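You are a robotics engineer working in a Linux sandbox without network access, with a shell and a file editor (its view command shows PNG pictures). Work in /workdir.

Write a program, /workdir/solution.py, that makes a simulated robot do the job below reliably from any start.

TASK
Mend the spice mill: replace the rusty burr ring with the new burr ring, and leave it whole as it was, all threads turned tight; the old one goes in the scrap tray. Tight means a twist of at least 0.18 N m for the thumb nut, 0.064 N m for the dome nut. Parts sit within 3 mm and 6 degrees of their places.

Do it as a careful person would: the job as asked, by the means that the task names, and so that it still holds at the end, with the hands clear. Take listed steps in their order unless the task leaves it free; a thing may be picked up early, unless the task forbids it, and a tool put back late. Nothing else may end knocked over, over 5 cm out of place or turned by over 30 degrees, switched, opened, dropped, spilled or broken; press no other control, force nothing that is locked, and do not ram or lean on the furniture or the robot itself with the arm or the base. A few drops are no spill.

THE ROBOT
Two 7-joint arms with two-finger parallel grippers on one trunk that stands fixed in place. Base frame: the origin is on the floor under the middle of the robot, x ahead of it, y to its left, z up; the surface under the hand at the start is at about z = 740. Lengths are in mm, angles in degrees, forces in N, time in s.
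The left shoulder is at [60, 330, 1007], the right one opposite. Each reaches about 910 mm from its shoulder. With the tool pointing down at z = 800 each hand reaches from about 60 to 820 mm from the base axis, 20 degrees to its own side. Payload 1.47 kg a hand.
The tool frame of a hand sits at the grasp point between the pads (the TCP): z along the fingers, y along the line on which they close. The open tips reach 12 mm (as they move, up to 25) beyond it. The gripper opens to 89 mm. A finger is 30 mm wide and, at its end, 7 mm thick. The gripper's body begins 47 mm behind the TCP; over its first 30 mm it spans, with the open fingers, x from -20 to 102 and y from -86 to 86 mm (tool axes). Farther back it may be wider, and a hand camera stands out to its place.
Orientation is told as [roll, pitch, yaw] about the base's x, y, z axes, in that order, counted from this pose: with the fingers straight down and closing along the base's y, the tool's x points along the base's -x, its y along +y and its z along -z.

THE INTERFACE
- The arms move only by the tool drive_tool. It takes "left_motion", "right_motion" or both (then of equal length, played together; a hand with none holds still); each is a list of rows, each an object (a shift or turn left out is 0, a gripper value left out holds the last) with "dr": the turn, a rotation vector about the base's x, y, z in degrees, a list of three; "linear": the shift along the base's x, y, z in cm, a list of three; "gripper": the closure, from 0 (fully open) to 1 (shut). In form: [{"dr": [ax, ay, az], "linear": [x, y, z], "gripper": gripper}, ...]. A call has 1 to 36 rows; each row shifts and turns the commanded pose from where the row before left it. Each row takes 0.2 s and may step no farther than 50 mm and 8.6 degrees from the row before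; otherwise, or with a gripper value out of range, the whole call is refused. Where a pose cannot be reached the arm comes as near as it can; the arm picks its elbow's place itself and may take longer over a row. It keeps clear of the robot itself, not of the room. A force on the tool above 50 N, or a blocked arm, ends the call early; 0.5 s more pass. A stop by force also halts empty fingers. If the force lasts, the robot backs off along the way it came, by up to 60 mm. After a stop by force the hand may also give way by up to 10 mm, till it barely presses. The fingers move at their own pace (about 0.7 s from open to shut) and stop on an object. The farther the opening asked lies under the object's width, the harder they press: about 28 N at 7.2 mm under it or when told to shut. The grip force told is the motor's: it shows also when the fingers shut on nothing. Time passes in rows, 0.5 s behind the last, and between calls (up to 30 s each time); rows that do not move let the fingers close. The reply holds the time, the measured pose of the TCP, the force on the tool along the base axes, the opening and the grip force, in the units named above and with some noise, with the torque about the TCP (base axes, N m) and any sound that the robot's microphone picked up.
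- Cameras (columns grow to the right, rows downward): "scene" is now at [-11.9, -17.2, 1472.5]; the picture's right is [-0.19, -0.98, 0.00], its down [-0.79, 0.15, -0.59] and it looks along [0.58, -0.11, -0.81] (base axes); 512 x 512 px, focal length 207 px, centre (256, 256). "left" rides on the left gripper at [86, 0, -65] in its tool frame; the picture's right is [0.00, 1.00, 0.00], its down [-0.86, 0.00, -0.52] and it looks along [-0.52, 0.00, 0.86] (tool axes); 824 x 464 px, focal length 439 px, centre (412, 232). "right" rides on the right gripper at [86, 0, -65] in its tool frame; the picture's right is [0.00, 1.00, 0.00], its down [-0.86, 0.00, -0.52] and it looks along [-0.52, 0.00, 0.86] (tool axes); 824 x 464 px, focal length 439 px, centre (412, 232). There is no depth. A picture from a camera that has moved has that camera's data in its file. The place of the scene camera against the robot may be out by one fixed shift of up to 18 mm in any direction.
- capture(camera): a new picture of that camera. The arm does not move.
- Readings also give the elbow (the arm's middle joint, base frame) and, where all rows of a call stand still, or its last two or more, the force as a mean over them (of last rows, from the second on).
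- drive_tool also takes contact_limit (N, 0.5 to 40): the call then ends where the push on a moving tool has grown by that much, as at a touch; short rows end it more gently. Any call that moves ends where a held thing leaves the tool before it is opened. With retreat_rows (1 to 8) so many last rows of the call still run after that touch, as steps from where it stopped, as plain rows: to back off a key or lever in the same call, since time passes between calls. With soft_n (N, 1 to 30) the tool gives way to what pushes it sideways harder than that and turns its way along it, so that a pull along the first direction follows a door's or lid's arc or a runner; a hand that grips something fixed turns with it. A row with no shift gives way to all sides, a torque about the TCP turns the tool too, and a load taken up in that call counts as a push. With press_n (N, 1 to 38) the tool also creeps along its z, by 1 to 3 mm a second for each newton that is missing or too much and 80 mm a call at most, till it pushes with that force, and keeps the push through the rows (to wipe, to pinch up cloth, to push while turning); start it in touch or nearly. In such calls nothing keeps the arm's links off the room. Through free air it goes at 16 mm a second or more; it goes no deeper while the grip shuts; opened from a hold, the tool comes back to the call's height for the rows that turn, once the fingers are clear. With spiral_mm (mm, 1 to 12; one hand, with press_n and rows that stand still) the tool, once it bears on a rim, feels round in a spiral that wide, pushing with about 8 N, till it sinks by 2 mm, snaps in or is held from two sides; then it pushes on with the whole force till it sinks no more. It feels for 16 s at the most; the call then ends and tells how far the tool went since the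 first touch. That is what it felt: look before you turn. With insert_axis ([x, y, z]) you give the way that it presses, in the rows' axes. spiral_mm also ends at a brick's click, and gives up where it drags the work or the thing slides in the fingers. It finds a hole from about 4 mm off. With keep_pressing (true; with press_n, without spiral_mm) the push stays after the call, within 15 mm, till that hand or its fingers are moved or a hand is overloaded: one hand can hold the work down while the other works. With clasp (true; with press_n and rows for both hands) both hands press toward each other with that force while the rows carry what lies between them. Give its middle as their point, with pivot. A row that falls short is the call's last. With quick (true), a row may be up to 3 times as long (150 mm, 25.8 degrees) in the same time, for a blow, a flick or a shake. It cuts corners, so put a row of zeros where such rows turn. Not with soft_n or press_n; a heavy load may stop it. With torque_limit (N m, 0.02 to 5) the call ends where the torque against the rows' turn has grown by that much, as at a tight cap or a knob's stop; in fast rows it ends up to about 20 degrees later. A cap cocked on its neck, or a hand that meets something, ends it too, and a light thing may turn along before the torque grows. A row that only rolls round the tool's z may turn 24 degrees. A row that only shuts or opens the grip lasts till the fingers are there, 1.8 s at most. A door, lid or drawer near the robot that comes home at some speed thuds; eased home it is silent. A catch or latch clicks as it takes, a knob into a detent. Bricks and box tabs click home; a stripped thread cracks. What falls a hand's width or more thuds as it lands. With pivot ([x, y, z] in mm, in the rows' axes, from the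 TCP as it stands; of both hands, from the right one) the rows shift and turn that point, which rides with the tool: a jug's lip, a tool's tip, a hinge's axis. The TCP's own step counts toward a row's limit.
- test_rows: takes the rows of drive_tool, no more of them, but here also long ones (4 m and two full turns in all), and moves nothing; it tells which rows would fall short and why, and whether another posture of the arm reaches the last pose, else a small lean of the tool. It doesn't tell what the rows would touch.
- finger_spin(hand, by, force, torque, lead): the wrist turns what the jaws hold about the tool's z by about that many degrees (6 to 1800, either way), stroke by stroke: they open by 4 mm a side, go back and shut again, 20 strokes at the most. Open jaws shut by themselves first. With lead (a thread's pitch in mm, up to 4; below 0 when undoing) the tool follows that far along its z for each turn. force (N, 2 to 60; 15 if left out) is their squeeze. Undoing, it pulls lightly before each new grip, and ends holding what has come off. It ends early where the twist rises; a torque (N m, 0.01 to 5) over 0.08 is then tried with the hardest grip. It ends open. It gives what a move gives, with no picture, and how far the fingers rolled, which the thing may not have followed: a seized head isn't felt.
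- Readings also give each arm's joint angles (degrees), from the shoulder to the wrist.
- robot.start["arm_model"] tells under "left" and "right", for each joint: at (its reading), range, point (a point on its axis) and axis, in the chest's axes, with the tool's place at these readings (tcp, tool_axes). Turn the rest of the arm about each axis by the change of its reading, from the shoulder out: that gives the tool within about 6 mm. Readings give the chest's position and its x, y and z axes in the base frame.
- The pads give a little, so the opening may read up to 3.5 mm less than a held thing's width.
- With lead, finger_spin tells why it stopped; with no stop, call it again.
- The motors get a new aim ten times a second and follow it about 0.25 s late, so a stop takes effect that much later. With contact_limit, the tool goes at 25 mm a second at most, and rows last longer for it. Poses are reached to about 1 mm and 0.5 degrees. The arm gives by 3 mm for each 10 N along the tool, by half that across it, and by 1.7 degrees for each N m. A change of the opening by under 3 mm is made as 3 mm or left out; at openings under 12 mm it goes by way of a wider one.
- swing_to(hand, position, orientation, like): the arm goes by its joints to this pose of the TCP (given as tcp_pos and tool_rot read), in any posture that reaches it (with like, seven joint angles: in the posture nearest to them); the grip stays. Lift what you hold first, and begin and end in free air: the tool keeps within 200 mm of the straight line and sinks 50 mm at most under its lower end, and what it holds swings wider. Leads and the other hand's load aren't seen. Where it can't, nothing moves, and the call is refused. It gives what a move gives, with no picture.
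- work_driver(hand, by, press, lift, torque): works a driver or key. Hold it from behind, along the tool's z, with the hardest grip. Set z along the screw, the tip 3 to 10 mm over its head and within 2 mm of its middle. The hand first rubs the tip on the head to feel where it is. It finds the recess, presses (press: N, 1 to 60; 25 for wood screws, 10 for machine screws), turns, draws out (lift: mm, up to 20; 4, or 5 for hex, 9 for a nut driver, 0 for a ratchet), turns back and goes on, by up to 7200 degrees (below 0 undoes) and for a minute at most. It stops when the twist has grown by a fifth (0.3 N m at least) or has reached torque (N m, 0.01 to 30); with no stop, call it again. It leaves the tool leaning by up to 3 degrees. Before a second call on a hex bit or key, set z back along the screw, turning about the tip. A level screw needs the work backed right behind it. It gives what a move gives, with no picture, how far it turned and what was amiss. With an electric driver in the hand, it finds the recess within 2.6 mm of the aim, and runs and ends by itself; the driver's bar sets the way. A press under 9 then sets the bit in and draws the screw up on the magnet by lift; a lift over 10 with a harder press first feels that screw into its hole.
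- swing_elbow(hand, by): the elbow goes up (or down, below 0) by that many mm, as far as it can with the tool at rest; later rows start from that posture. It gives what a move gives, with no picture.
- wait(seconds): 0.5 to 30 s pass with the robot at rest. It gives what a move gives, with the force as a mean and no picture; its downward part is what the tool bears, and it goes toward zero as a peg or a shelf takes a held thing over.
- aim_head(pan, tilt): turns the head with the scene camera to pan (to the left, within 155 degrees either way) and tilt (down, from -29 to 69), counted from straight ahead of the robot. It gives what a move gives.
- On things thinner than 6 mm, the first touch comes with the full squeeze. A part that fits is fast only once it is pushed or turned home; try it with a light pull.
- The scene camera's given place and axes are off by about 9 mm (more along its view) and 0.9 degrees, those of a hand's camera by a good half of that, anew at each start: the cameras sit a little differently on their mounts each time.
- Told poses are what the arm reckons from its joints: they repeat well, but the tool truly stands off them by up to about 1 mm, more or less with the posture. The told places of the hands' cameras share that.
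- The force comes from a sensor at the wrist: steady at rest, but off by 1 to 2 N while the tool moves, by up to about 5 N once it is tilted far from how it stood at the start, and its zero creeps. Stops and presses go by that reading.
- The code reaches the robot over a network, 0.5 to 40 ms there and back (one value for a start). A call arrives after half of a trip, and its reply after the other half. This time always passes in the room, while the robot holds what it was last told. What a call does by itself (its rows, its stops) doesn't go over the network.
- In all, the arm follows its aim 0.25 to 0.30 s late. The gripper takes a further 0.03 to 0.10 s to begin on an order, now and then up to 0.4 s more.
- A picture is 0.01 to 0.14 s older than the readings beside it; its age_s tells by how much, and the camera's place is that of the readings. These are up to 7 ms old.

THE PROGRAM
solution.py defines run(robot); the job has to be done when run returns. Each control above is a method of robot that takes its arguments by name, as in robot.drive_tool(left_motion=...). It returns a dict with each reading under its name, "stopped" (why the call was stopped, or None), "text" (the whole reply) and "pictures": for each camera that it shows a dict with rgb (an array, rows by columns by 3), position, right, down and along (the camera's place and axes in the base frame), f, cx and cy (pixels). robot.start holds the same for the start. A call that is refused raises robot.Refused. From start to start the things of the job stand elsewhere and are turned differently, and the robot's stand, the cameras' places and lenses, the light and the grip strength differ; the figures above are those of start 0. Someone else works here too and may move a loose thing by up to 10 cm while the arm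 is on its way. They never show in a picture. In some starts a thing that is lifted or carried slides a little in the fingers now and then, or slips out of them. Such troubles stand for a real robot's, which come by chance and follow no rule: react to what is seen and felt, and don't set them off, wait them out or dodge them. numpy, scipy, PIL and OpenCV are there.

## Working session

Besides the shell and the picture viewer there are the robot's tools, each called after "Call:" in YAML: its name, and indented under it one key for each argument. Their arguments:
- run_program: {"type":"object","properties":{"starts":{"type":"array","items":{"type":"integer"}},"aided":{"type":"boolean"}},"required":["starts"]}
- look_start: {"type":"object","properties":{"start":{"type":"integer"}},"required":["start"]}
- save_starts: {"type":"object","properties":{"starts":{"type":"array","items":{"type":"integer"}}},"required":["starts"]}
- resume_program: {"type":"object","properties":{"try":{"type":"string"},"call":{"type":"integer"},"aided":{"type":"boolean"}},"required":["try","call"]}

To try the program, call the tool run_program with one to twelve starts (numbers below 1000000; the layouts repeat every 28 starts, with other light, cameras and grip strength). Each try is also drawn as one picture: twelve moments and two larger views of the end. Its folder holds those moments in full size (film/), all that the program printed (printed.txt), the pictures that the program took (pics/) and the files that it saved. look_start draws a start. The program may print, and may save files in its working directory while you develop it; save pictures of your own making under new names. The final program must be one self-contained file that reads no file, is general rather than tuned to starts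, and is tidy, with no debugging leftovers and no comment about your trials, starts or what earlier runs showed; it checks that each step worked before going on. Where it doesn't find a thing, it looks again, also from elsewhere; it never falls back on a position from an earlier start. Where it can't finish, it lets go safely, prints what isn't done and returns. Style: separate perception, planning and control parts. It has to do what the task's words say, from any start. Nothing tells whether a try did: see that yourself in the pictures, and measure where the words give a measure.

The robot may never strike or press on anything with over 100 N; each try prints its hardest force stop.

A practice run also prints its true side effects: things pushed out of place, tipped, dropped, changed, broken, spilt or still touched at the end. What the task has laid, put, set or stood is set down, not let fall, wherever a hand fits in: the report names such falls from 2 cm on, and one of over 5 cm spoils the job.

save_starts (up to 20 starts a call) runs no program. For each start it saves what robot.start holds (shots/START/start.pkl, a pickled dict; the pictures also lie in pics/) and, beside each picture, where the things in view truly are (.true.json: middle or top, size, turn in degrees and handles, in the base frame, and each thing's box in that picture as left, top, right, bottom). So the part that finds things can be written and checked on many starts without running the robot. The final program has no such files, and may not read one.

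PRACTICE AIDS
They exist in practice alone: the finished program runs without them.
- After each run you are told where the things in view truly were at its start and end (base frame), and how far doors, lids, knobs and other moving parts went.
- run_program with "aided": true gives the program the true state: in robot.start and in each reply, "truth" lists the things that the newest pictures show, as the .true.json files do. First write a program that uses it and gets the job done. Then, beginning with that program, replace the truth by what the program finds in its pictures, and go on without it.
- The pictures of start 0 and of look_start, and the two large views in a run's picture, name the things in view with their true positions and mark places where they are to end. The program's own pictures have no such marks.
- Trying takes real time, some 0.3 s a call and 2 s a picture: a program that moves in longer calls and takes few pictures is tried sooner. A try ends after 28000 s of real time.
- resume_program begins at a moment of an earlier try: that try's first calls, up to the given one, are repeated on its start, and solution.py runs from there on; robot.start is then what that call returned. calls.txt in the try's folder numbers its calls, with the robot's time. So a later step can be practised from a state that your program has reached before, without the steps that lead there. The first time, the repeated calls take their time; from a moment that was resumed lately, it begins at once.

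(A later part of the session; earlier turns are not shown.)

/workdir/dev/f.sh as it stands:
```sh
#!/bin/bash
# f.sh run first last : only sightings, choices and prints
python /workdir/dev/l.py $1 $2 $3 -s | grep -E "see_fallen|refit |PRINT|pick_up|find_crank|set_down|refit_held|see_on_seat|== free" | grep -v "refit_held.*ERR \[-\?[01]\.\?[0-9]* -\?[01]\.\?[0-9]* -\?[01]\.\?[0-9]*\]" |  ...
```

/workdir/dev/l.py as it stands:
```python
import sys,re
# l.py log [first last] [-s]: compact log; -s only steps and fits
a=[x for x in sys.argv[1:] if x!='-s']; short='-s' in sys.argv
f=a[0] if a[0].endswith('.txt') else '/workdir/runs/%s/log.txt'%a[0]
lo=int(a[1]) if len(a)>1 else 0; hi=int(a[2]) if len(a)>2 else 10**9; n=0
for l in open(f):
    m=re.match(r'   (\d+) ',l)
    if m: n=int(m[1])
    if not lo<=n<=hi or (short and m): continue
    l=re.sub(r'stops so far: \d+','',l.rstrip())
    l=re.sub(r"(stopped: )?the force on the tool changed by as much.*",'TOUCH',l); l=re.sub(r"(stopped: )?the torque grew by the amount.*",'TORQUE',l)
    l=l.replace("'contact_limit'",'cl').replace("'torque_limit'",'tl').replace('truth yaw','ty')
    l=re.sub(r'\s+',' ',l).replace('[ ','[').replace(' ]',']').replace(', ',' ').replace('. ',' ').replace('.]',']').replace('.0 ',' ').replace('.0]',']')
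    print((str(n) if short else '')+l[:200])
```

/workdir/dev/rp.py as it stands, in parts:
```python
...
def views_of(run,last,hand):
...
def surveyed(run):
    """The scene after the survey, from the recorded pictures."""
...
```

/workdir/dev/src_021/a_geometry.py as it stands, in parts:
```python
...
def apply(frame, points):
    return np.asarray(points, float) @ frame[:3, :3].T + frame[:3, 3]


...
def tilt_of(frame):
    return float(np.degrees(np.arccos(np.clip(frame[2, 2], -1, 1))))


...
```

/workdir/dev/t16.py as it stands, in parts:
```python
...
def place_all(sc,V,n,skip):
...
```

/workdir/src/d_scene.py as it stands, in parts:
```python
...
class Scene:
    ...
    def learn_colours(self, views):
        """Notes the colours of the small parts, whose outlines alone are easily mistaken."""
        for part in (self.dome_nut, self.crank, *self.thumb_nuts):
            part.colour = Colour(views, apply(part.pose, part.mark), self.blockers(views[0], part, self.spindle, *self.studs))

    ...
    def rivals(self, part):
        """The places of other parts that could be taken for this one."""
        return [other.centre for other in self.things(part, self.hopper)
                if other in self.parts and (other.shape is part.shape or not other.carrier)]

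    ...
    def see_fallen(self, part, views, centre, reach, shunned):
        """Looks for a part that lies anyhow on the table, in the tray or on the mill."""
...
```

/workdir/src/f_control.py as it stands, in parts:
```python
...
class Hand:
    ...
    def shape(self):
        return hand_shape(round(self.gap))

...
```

```bash
cd /workdir && W=150 dev/ll 022_start228 789 845 | head -75; python dev/rec.py 022_start228 pic 718 745 766 781; python dev/rec.py 022_start228 truth crank,dome,spindle 718 745 766 781
```

```text
 789 n13 {cl: 10} t1603 p[505.3 -27.9 957.9] r[-0.4 -60 -11.5] F[-1.9 -0.1 -0.1] Tz0.07 g49.9
 790 n17 {cl: 5} t1607 p[564.4 -40.6 922.8] r[-0.5 -60 -11.4] F[-2 0 0] Tz0.08 g49.9
 791 n1 t1608 p[564.4 -40.6 922.8] r[-0.5 -59.9 -11.4] F[-1.8 0.1 0.2] Tz0.05 g23.3
== fetch dome nut
== grip_on_table dome nut .
== pick_up dome nut choice(1.7 right [0 0 27] yaw -210 tilt 0)
 792 R n1 t1609 p[329.8 -420.4 1100.2] r[0.1 0 -78.2] F[-0.7 0 -0.3] Tz-0.04 g34.3
 793 R n22 t1615 p[670.3 -199.8 1099.6] r[-0.6 0.7 147.6] F[-1 0.3 -0.5] Tz-0.04 g34.1
 794 R n8 t1617 p[670.4 -199.4 871.6] r[0 0.2 147.6] F[-0.4 0 -0.3] Tz-0.04 g34.1
 795 R n13 {cl: 10} t1620 p[669.9 -200.3 811.5] r[0 0.2 147.6] F[-1 0.1 -0.1] Tz-0.03 g34.1
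 796 R n2 {cl: 10} t1621 p[671.4 -197.9 811.7] r[0.2 -0.2 147.6] F[-1 0 -0.2] Tz-0.04 g34.1
 797 capture right
 * fit_among -> seen([671.1 -199.8 739.5] yaw -3.3 tilt 0 sup 0.74/91) 0.0s
 * refit dome nut -> True ERR [0.1 -0.8 -0.6] ty -37 tilt 0 0.0s
 798 R n2 t1622 p[671.7 -199.3 802.1] r[0.1 -0.2 146.6] F[-0.9 0.3 -0.4] Tz-0.04 g34.1
 799 R n12 {cl: 5} t1624 p[672 -197.3 786.2] r[0.1 -0.2 146.6] F[-0.3 1.1 0.1] Tz-0.02 g34.1 row 7 : TOUCH
 800 R n17 {cl: 5} t1627 p[670.9 -200.2 774.5] r[0.1 -0.2 146.6] F[-0.4 1.8 1.5] Tz-0.02 g34.8 row 13 : TOUCH
 801 R n7 {cl: 5} t1629 p[670.4 -198.9 768.5] r[0 0.5 147.1] F[-0.5 2.2 3.2] Tz-0.05 g34.8
 802 R n1 t1630 p[672 -197.8 770.7] r[-0.8 0.4 147.2] F[0.1 3.4 6] Tz-0.04 g24.5
 803 R n4 t1631 p[670.2 -201.9 785.5] r[0.7 -0.5 146.3] F[-0.8 0.2 -0.2] Tz-0.04 g24.5
 804 R n2 t1632 p[670.9 -199.7 788.2] r[-0.2 0.1 146.8] F[-0.9 0.5 -0.2] Tz-0.04 g24.5
== insert right dome nut
 805 R n9 t1634 p[670.4 -199.7 961.3] r[-0.2 0.1 146.8] F[-0.9 0.6 -0.2] Tz-0.04 g24.5
 806 R n29 t1640 p[653.6 -31.4 961] r[-0.8 0.6 -33] F[-0.4 0.2 -0.2] Tz-0.03 g24.5
 807 swing r n0 t1641 p[654.7 -32.2 962] r[-0.7 0.5 -33.1] F[-1.1 0.5 -0.2] Tz-0.03 g24.5
 808 capture right
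 * fit_among -> seen([647.1 -24.9 939.5] yaw -184.8 tilt 16.2 sup 0.37/104) 0.1s
 * refit_held dome nut ->  ERR [2.6 0.9 -1.3] ty 141 tilt 5 0.1s
 * fit_among -> seen([655.3 -30.1 821.5] yaw -0.3 tilt 0 sup 0.68/202) 0.1s
 * fit_among -> seen([655.3 -31.2 821.5] yaw 3.2 tilt 0 sup 0.53/85) 0.0s
 * refit_spindle -> True 0.1s
 809 R n2 t1643 p[654.7 -33.3 961.7] r[-0.8 0.6 -33.1] F[-0.9 0 -0.3] Tz-0.03 g24.5
== sink right dome nut [654.4 -33.2 938.2] yaw -33 tilt 1
 810 R n19 {cl: 3} t1646 p[654.5 -32.8 942.4] r[-0.8 0.5 -33.1] F[-0.8 -0.3 0] Tz-0.03 g24.5 row 15 : TOUCH
 811 R n7 {cl: 3} t1647 p[654.4 -33.2 942.4] r[-0.8 0.5 -33.6] F[-0.6 0.2 0.5] Tz-0.03 g24.5 row 4 : TOUCH
 812 R n3 {'press_n': 6 'spiral_mm': 3} t1654 p[656.1 -31.2 936.3] r[0.3 0.4 -33.7] F[-0.7 1.2 0.7] Tz-0.03 g23.5 the right tool went since the first 
== screw_down right dome nut
 813 R n9 t1656 p[655 -31.8 936] r[0.1 0.6 -93.5] F[-3.7 -0.2 0.4] Tz-0.03 g23.5
 814 R n5 t1658 p[654.6 -31.8 933] r[-0.1 -0.1 -33.4] F[-0.8 0 0] Tz-0.03 g31.9
 815 R n13 t1661 p[655.4 -29.9 934] r[-0.3 -0.2 86.6] F[-1.4 3 -0.4] Tz-0.05 g22.8
 816 R n13 t1664 p[654.9 -31.1 933.3] r[0.1 0 -33.2] F[-0.8 0.4 0] Tz-0.04 g31.9
 817 R n13 t1668 p[654.7 -30.2 933.5] r[-0.2 -0.1 86.5] F[-0.6 2.4 -0.1] Tz-0.05 g23.5
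 818 R n13 t1671 p[654.8 -30.7 932] r[0.1 0 -33.3] F[-0.8 0.2 -0.3] Tz-0.04 g31.9
 819 R n13 t1674 p[654.7 -30.4 932.3] r[-0.2 -0.2 86.8] F[-0.2 3.1 -0.1] Tz-0.01 g24
 820 R n13 t1678 p[655.2 -30.5 931.3] r[0.2 -0.1 -33.4] F[-0.7 0.3 -0.3] Tz-0.03 g31.9
 821 R n13 t1681 p[654.6 -29.7 930.9] r[-0.3 0 86.8] F[-0.1 2.4 -0.2] Tz0.03 g22.8
 822 R n13 t1684 p[654.7 -29.7 931] r[0.3 0 -33.3] F[-0.8 0.2 -0.1] Tz-0.04 g32.4
 823 R n13 t1688 p[654.5 -29.7 930] r[0 -0.2 86.8] F[-0.7 2.4 0] Tz0.11 g24
 824 R n13 t1691 p[654.4 -29.8 930.1] r[0 -0.1 -33.4] F[-0.6 0 0] Tz-0.03 g31.9
 825 R n13 t1695 p[654.4 -29.8 930.3] r[-0.2 0.1 87.1] F[-0.7 0.3 1.8] Tz0.06 g24
 826 R n13 t1699 p[654.8 -29.8 929.9] r[0 0.2 -33.3] F[-0.9 0.3 0] Tz-0.03 g31.9
 827 R n13 t1703 p[654.5 -30.1 929.3] r[-0.2 0 86.8] F[-3.4 -1.4 0] Tz0.01 g23.5
 828 R n13 t1706 p[654.8 -30.7 929.1] r[0.1 -0.1 -33.2] F[-0.8 0.2 0.1] Tz-0.03 g31.9
 829 R n13 t1709 p[654.4 -29.6 929] r[-0.3 0.2 86.9] F[-0.9 0.2 -0.1] Tz0.13 g23.3
 830 R n13 t1713 p[654.3 -30.4 928] r[0 -0.2 -33.2] F[-0.8 0.2 0.1] Tz-0.03 g32.4
 831 R n3 t1714 p[654.1 -30.3 927.9] r[0.2 -0.1 -36.1] F[-0.5 -0.2 -0.4] Tz0.06 g23.3
 832 R n3 t1716 p[654.4 -30.6 928] r[0.4 0 -39.2] F[0.1 -0.2 -0.2] Tz0.09 g23.3
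 833 R n3 t1717 p[654.3 -30.4 928] r[0.1 0.2 -41.9] F[0 0.3 -0.3] Tz0.14 g22.8
 834 R n3 t1718 p[654.3 -30.3 928] r[0 0.1 -44.9] F[-0.5 -0.2 0.1] Tz0.18 g22.8
 835 R n3 t1719 p[654.3 -30.3 927.9] r[0.1 0.2 -47.9] F[0.1 -0.4 0.2] Tz0.15 g22.8
 836 R n1 t1720 p[654.2 -30.3 928.2] r[0.2 0.2 -48.5] F[-0.4 -0.1 -0.1] Tz-0.03 g33.6
PRINT The dome nut is tight at 0.18 N m after 5.5 turns.
 837 R n4 t1721 p[654.3 -30.5 972.5] r[0.2 0.2 -48.5] F[-1.3 0.2 -0.1] Tz-0.03 g33.6
== check_seat right dome nut
== check_mill right
 838 capture right
 * fit_among -> seen([655.4 -30.2 821.3] yaw -0.2 tilt 0 sup 0.66/231) 0.1s
 * fit_among -> seen([655.3 -31.3 902] yaw 3.4 tilt 0.9 sup 0.61/92) 0.0s
 * see_on_seat dome nut -> seen([655.3 -31.3 902] yaw 3.4 tilt 0.9 sup 0.61/92) ERR [1.4 -1.3 -3.8] ty -161 tilt 1 0.0s
== clear_hands
== send_home right
 839 R n5 t1723 p[651.8 -32 1099.6] r[8.3 -2.3 -48.7] F[-1 -0.1 -0.3] Tz-0.05 g33.6
 840 R n16 t1727 p[328.9 -420 1098.9] r[0.1 0 -78.4] F[-0.4 0.4 0] Tz-0.04 g33.6
 841 R n2 {cl: 10} t1728 p[329 -420.1 1099.6] r[0.1 0 -78.4] F[-0.6 0.4 0.1] Tz-0.03 g33.6
== back_off_crank left
718 [('burr spin', [655.0, -30.0, 861.0], -177.0, 0), ('crank han', [614.0, -33.0, 914.0], -176.0, 0), ('dome nut', [695.0, -149.0, 750.0], 61.0, 0)]
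745 [('burr spin', [655.0, -29.0, 861.0], -175.0, 1), ('crank han', [610.0, -33.0, 903.0], -175.0, 18), ('dome nut', [671.0, -199.0, 750.0], -37.0, 0)]
766 [('burr spin', [655.0, -29.0, 861.0], -175.0, 1), ('crank han', [610.0, -33.0, 903.0], -175.0, 18), ('dome nut', [671.0, -199.0, 750.0], -37.0, 0)]
781 [('burr spin', [655.0, -29.0, 861.0], -175.0, 1), ('crank han', [610.0, -33.0, 903.0], -175.0, 18), ('dome nut', [671.0, -199.0, 750.0], -37.0, 0)]
```

View /workdir/dev/v.png

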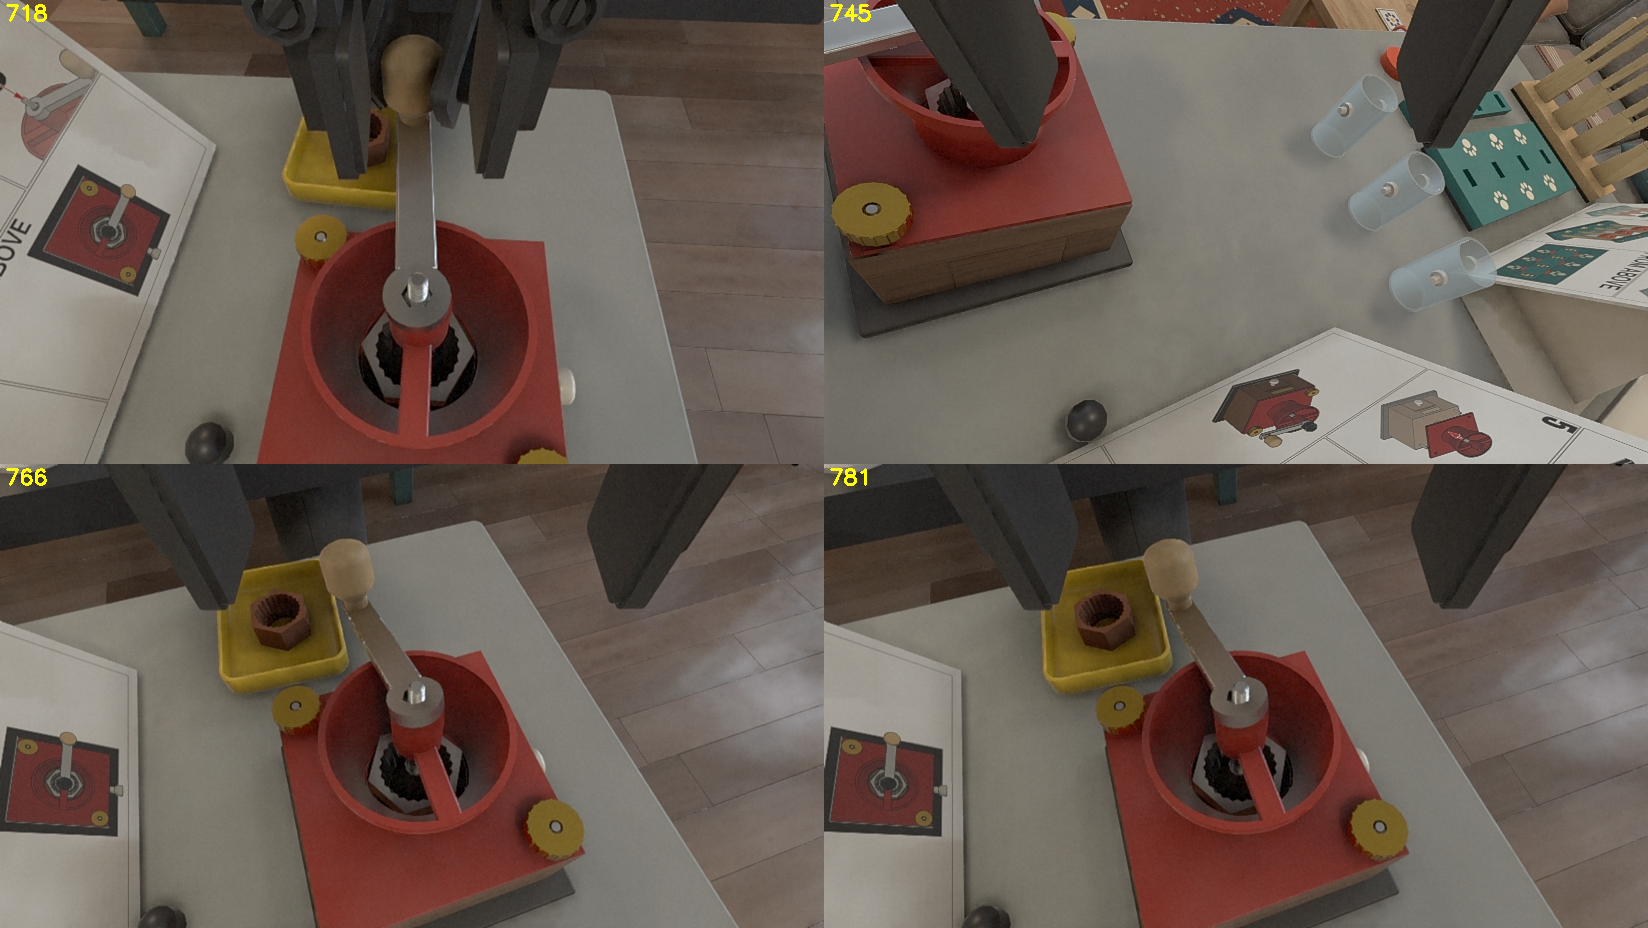

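```bash
cd /workdir && for r in 233 244; do echo "#### $r"; W=150 dev/f.sh 022_start$r 0 2000 | head -70; done
```

```text
#### 233
23 * find_crank -> True 4.8s
29== free dome nut
32 * find_crank -> True 0.2s
81== set_down left [643.2 147.3 767.7] yaw -152 tilt 0
86== free crank
104== set_down left [482 -121.1 766.2] yaw 30 tilt 2
109== free thumb nut
191== set_down left [595.4 -109.6 769.4] yaw -249 tilt 1
196== free thumb nut
275PRINT TEST DROP thumb nut [442.7 -87 896.1]
276PRINT  take off the thumb nut: the thumb nut slipped out of the fingers.
285 * SF([457.1 -71.4 739.8] yaw -0.9 tilt 0 sup 0.70/172) ty 124 tilt 0 5.2s
297 * SF([445.9 -18.2 752.5] yaw -152.4 tilt 86.7 sup 0.45/243) ty 124 tilt 0 4.1s
297PRINT  take off the thumb nut: found no way to take up the fallen thumb nut.
297PRINT  take off the thumb nut: found no way to take up the fallen thumb nut.
297PRINT  take off the thumb nut: found no way to take up the fallen thumb nut.
297PRINT  take off the thumb nut: found no way to take up the fallen thumb nut.
297PRINT  take off the thumb nut: found no way to take up the fallen thumb nut.
297PRINT  take off the thumb nut: found no way to take up the fallen thumb nut.
301PRINT Not done: take off the thumb nut; take off the hopper; take off the rusty burr ring; put on the new burr ring; put on the hopper; put on the 
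301PRINT t=637
#### 244
25 * find_crank -> True 4.8s
32== free dome nut
35 * find_crank -> True 0.3s
84== set_down left [651.6 149 768.3] yaw -152 tilt 0
89== free crank
106PRINT TEST DROP crank [433.9 -107.5 854.8]
107PRINT  take off the crank: the crank slipped out of the fingers.
115 * SF([319.5 -269.4 759.8] yaw 28.2 tilt 72.8 sup 0.57/183) ty 161 tilt 77 5.5s
115 * SF([338 -257.6 756.5] yaw 44.7 tilt 73.6 sup 0.52/200) ty 161 tilt 77 5.8s
115 * SF([769.8 -212.1 739.8] yaw -24 tilt 0 sup 0.42/216) ty 161 tilt 77 6.3s
125 * SF([762.7 -159.7 750.5] yaw -0 tilt 77 sup 0.37/1099) ty 161 tilt 77 4.6s
125 * SF([535.7 -86.9 751.7] yaw -8.6 tilt 79.8 sup 0.72/423) ty 161 tilt 77 5.8s
134 * SF([536.2 -86.4 751.4] yaw -8.3 tilt 77.1 sup 0.71/1220) ty 161 tilt 77 4.4s
134== pick_up crank choice(3.4 left [-79 21.2 37.5] yaw -92 tilt 37)
138 * refit crank -> True ty 161 tilt 77 0.1s
147== set_down left [730.8 -10.6 780.9] yaw -90 tilt 28
160 * SF([809.6 -22.5 739.8] yaw 1.9 tilt 0 sup 0.78/483) ty -178 tilt 0 5.1s
169 * SF([809.9 -22.6 739.8] yaw 1.9 tilt 0 sup 0.78/1051) ty -178 tilt 0 6.0s
169PRINT  take off the crank: found no way to take up the crank.
169== pick_up crank choice(0.4 left [-81.1 -0 43.7] yaw -180 tilt 20)
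174 * refit crank -> True ty -178 tilt 0 0.2s
183== set_down left [319.1 87.1 783.7] yaw -150 tilt 22
197 * SF([389.6 127.5 739.8] yaw 30.3 tilt 0 sup 0.77/491) ty -150 tilt 0 9.0s
207 * SF([389.7 127.3 739.8] yaw 30.2 tilt 0 sup 0.76/1022) ty -150 tilt 0 10.2s
207== pick_up crank choice(0.4 left [-26 0 26.5] yaw 0 tilt 0)
212 * refit crank -> True ty -150 tilt 0 0.1s
218PRINT  take off the crank: the crank slipped out of the fingers.
227 * SF([468 -47.6 750.2] yaw 22.4 tilt 7.5 sup 0.70/474) ty -157 tilt 6 9.4s
238 * SF([449.1 -36.8 753.2] yaw 14.7 tilt 88.5 sup 0.50/806) ty -157 tilt 6 6.3s
238== pick_up crank choice(5.5 left [-80 19.8 34.5] yaw 90 tilt 89)
243 * refit crank -> False ty -157 tilt 6 0.4s
243PRINT  take off the crank: the crank was not where it had been seen.
251 * SF([467.5 -47.8 750.1] yaw 22.9 tilt 6.2 sup 0.77/484) ty -157 tilt 6 7.7s
261 * SF([467.6 -48.1 749.7] yaw 22.7 tilt 6 sup 0.76/947) ty -157 tilt 6 5.7s
261PRINT  take off the crank: found no way to take up the crank.
261== pick_up crank choice(0.7 left [-33.1 0.1 21.2] yaw 0 tilt 6)
265 * refit crank -> True ty -157 tilt 6 0.2s
268PRINT  take off the crank: the crank was not between the fingers.
276 * SF([467.7 -47.5 750] yaw 22.8 tilt 6.6 sup 0.74/478) ty -157 tilt 6 8.6s
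286 * SF([458.4 -33.1 750.5] yaw 13.5 tilt 77 sup 0.45/825) ty -157 tilt 6 6.1s
286== pick_up crank choice(7.4 left [-80 21.4 36.5] yaw -270 tilt 83)
290 * refit crank -> False ty -157 tilt 6 0.1s
290PRINT  take off the crank: the crank was not where it had been seen.
293PRINT Not done: take off the crank; take off the thumb nut; take off the thumb nut; take off the hopper; take off the rusty burr ring; put on the n
293PRINT t=688
```

```bash
cd /workdir && cat dev/t14.py dev/t17.py dev/rec.py
```

```text
from rp import *
ims=[]
for run in sys.argv[1:]:
    job=surveyed(run); sc=job.scene; tb=sc.table
    im=np.zeros(tb.bare.shape+(3,),np.uint8); im[tb.bare]=(70,110,70); tp=tb.tops(sc.things())-740; im[tp>0]=np.clip(100+tp[tp>0],0,255)[:,None]*np.array([1,.6,.4])
    ims.append(cv2.resize(im[250:55:-1,200:80:-1],None,fx=2,fy=2,interpolation=cv2.INTER_NEAREST))
mont(ims,6)
from t16 import *
def overlay(vs,shape,frames,c,size=130):
    ims=[]
    for f in frames:
        for v in vs:
            im=(255*(v.rgb[...,::-1]/255.)**0.7).astype(np.uint8).copy(); p=v.project(c); im=cv2.resize(im,None,fx=2,fy=2)
            for q in Trace(v,shape,f,[],300).pixels(f)[0]: cv2.circle(im,(int(2*q[0]+1),int(2*q[1]+1)),1,(0,255,0),-1)
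            ims.append(cv2.getRectSubPix(im,(3*size,3*size),(float(2*p[0]),float(2*p[1]))))
    mont(ims,len(vs))
if __name__=='__main__':
    run='021_start203'; job=surveyed(run); sc=job.scene; sc.learn_colours(job.V[1:6]); V=views_of(run,122,job.hands[0])
    part,t=place_all(sc,V,122,'crank'); part.lost=part.fallen=True; vs=[v for v in V if v.n in(115,118,122)]
    out=[]
    def spy(name):
        f=G[name]
        def w(*a,**k):
            r=f(*a,**k)
            for s in (r if isinstance(r,list) else [r]):
                if s.pose is not None: out.append(s); print(name,'%.2f/%d'%(s.support,s.points),apply(s.pose,part.shape.middle)-t['centre'],'tilt %.0f'%tilt_of(s.pose),s.pose[:3,0]*10,'low %.1f'%apply(s.pose,part.shape.corners)[:,2].min())
            return r
        G[name]=w
    spy('search'); spy('tumble')
    s=sc.see_fallen(part,vs,np.array([550,-195,750.]),0,sc.rivals(part))
    lv=max(out[:-8],key=lambda s:s.support)
    overlay(vs[1:]+[v for v in V if v.n==111],part.shape,[lv.pose,s.pose],np.array(t['centre'])); print(sc.table.height)
import pickle,cv2,numpy as np,sys
def calls(run):
    f=open('/workdir/runs/%s/rec.pkl'%run,'rb'); n=0
    while True:
        try: name,k,r=pickle.load(f)
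        except EOFError: return
        yield n,name,k,r; n+=1
def img(r):
    p=list(r['pictures'].values())[0]; return cv2.imdecode(p['rgb'],1)
if __name__=='__main__':
    # rec.py run pic n n n | rec.py run truth name n n n
    run,what=sys.argv[1:3]
    if what=='pic':
        want=[int(a) for a in sys.argv[3:]]; ims=[]
        for n,name,k,r in calls(run):
            if n in want:
                im=img(r)[::-1,::-1,::-1]; im=(255*(im/255.)**0.7).astype(np.uint8).copy(); cv2.putText(im,str(n),(5,20),0,0.7,(0,255,255),2); ims.append(im)
            if n>=max(want): break
        c=2 if len(ims)>1 else 1
        while len(ims)%c: ims.append(np.zeros_like(ims[0]))
        cv2.imwrite('/workdir/dev/v.png',np.vstack([np.hstack(ims[i:i+c]) for i in range(0,len(ims),c)]))
    else:
        names=sys.argv[3].split(','); want=[int(a) for a in sys.argv[4:]]
        for n,name,k,r in calls(run):
            if n in want and isinstance(r,dict): print(n,[(t['name'][:9],t['centre'],t['yaw'],t['tilt']) for t in r.get('truth') or [] if 'centre' in t and any(x in t['name'] for x in names)])
            if n>=max(want): break
```

```bash
cd /workdir && grep -n "capture" runs/022_start233/log.txt | tail -6; grep -A1 -B0 "capture" runs/022_start244/log.txt | awk '/capture/{printf "%s ", $1}'; echo; python dev/rec.py 022_start233 pic 285 291 294 297
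```

```text
256:   201 capture left
345:   281 capture left
349:   285 capture left
356:   289 capture left
360:   293 capture left
364:   297 capture left
9 14 16 19 21 25 29 32 35 53 84 94 112 115 119 122 125 129 131 134 138 147 157 160 164 167 169 174 183 195 197 201 204 207 212 223 227 232 235 238 243 248 251 255 258 261 265 273 276 280 283 286 290 Traceback (most recent call last):
  File "/workdir/dev/rec.py", line 17, in <module>
    im=img(r)[::-1,::-1,::-1]; im=(255*(im/255.)**0.7).astype(np.uint8).copy(); cv2.putText(im,str(n),(5,20),0,0.7,(0,255,255),2); ims.append(im)
       ~~~^^^
  File "/workdir/dev/rec.py", line 9, in img
    p=list(r['pictures'].values())[0]; return cv2.imdecode(p['rgb'],1)
      ~~~~~~~~~~~~~~~~~~~~~~~~~~~~^^^
IndexError: list index out of range
```

View /workdir/dev/v.png

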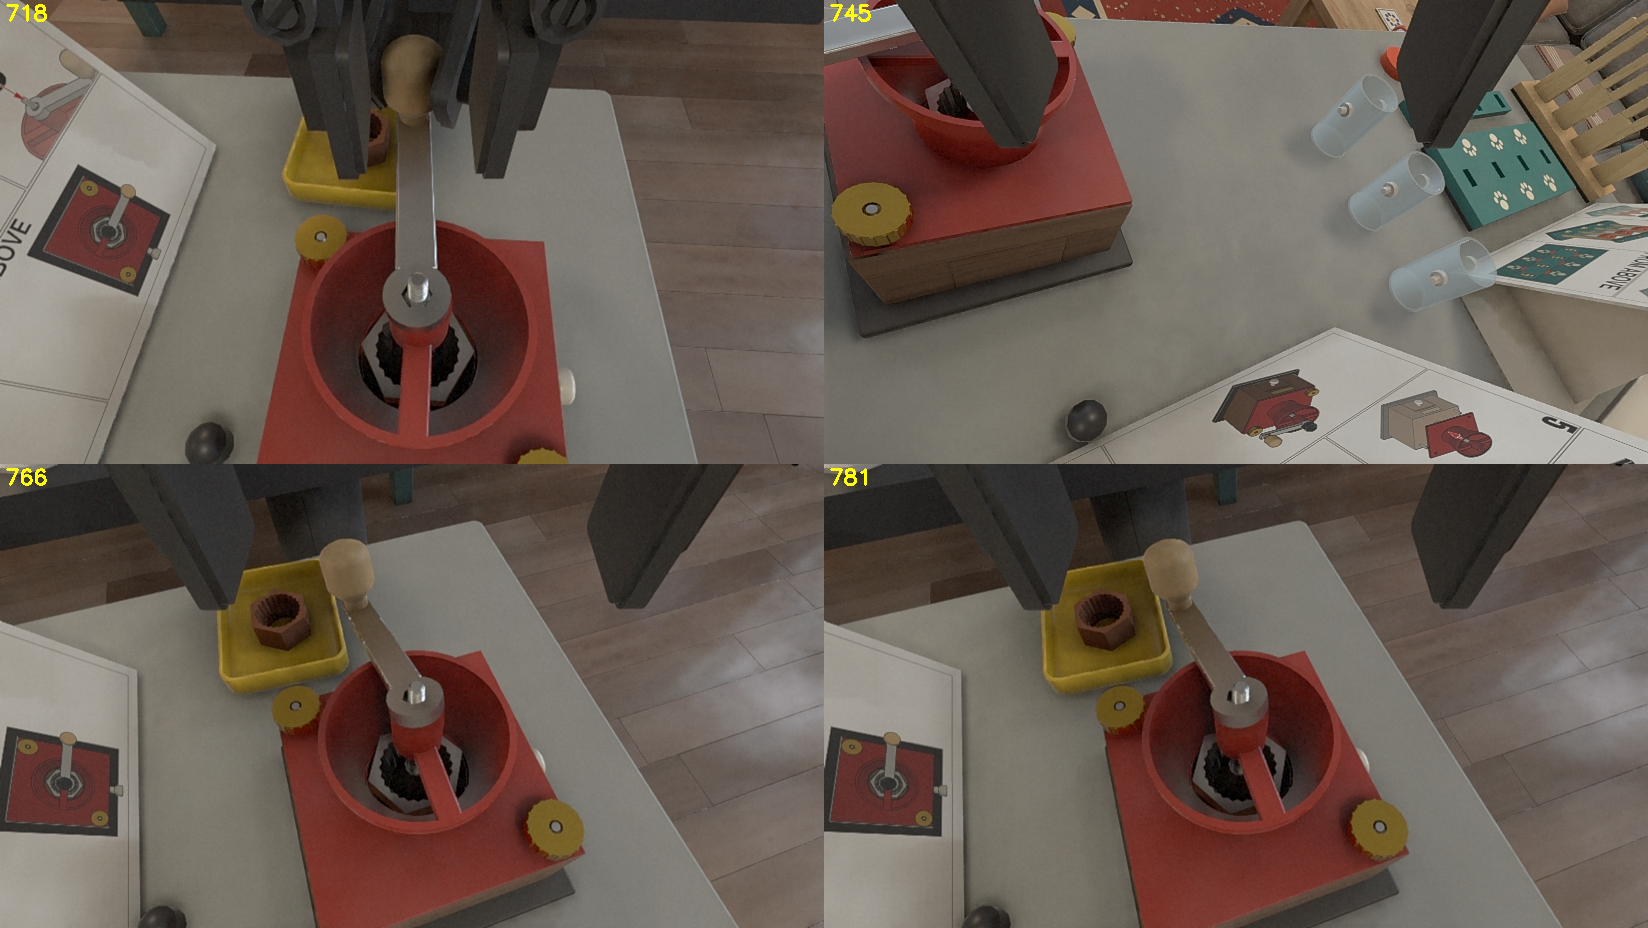

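```bash
cd /workdir && python dev/rec.py 022_start233 pic 285 289 293 297; cat > dev/t19.py <<'E'
from t17 import *
run,name=sys.argv[1:3]; g=[int(x) for x in sys.argv[3].split(',')]
job=surveyed(run); sc=job.scene; sc.learn_colours(job.V[1:6]); V=views_of(run,max(g),job.hands[0])
part,t=place_all(sc,V,max(g),name); part.lost=part.fallen=True; vs=[v for v in V if v.n in g]
def spy(name):
    f=G[name]
    def w(*a,**k):
        r=f(*a,**k)
        for s in (r if isinstance(r,list) else [r]):
            if s.pose is not None: print(name,'%.2f/%d'%(s.support,s.points),apply(s.pose,part.shape.middle)-t['centre'],'tilt %.0f'%tilt_of(s.pose),'low %.1f'%apply(s.pose,part.shape.corners)[:,2].min())
        return r
    G[name]=w
spy('search'); print(t)
s=sc.see_fallen(part,vs,np.array(t['centre'])*1.,0,sc.rivals(part))
E
cd dev; python t19.py 022_start233 thumb 289,293,297
```

```text
{'name': 'thumb nut', 'centre': [596.0, -109.0, 747.0], 'size': [26.0, 26.0, 14.0], 'yaw': -59.0, 'tilt': 0, 'foot_top_z': [740.0, 754.0]}
search 0.71/227 [-0.4 -0.6 -0.2] tilt 0 low 739.8
search 0.38/209 [-2.8  2.   6. ] tilt 90 low 739.8
search 0.40/310 [ 3.6 -0.3 -0.2] tilt 180 low 739.8
```

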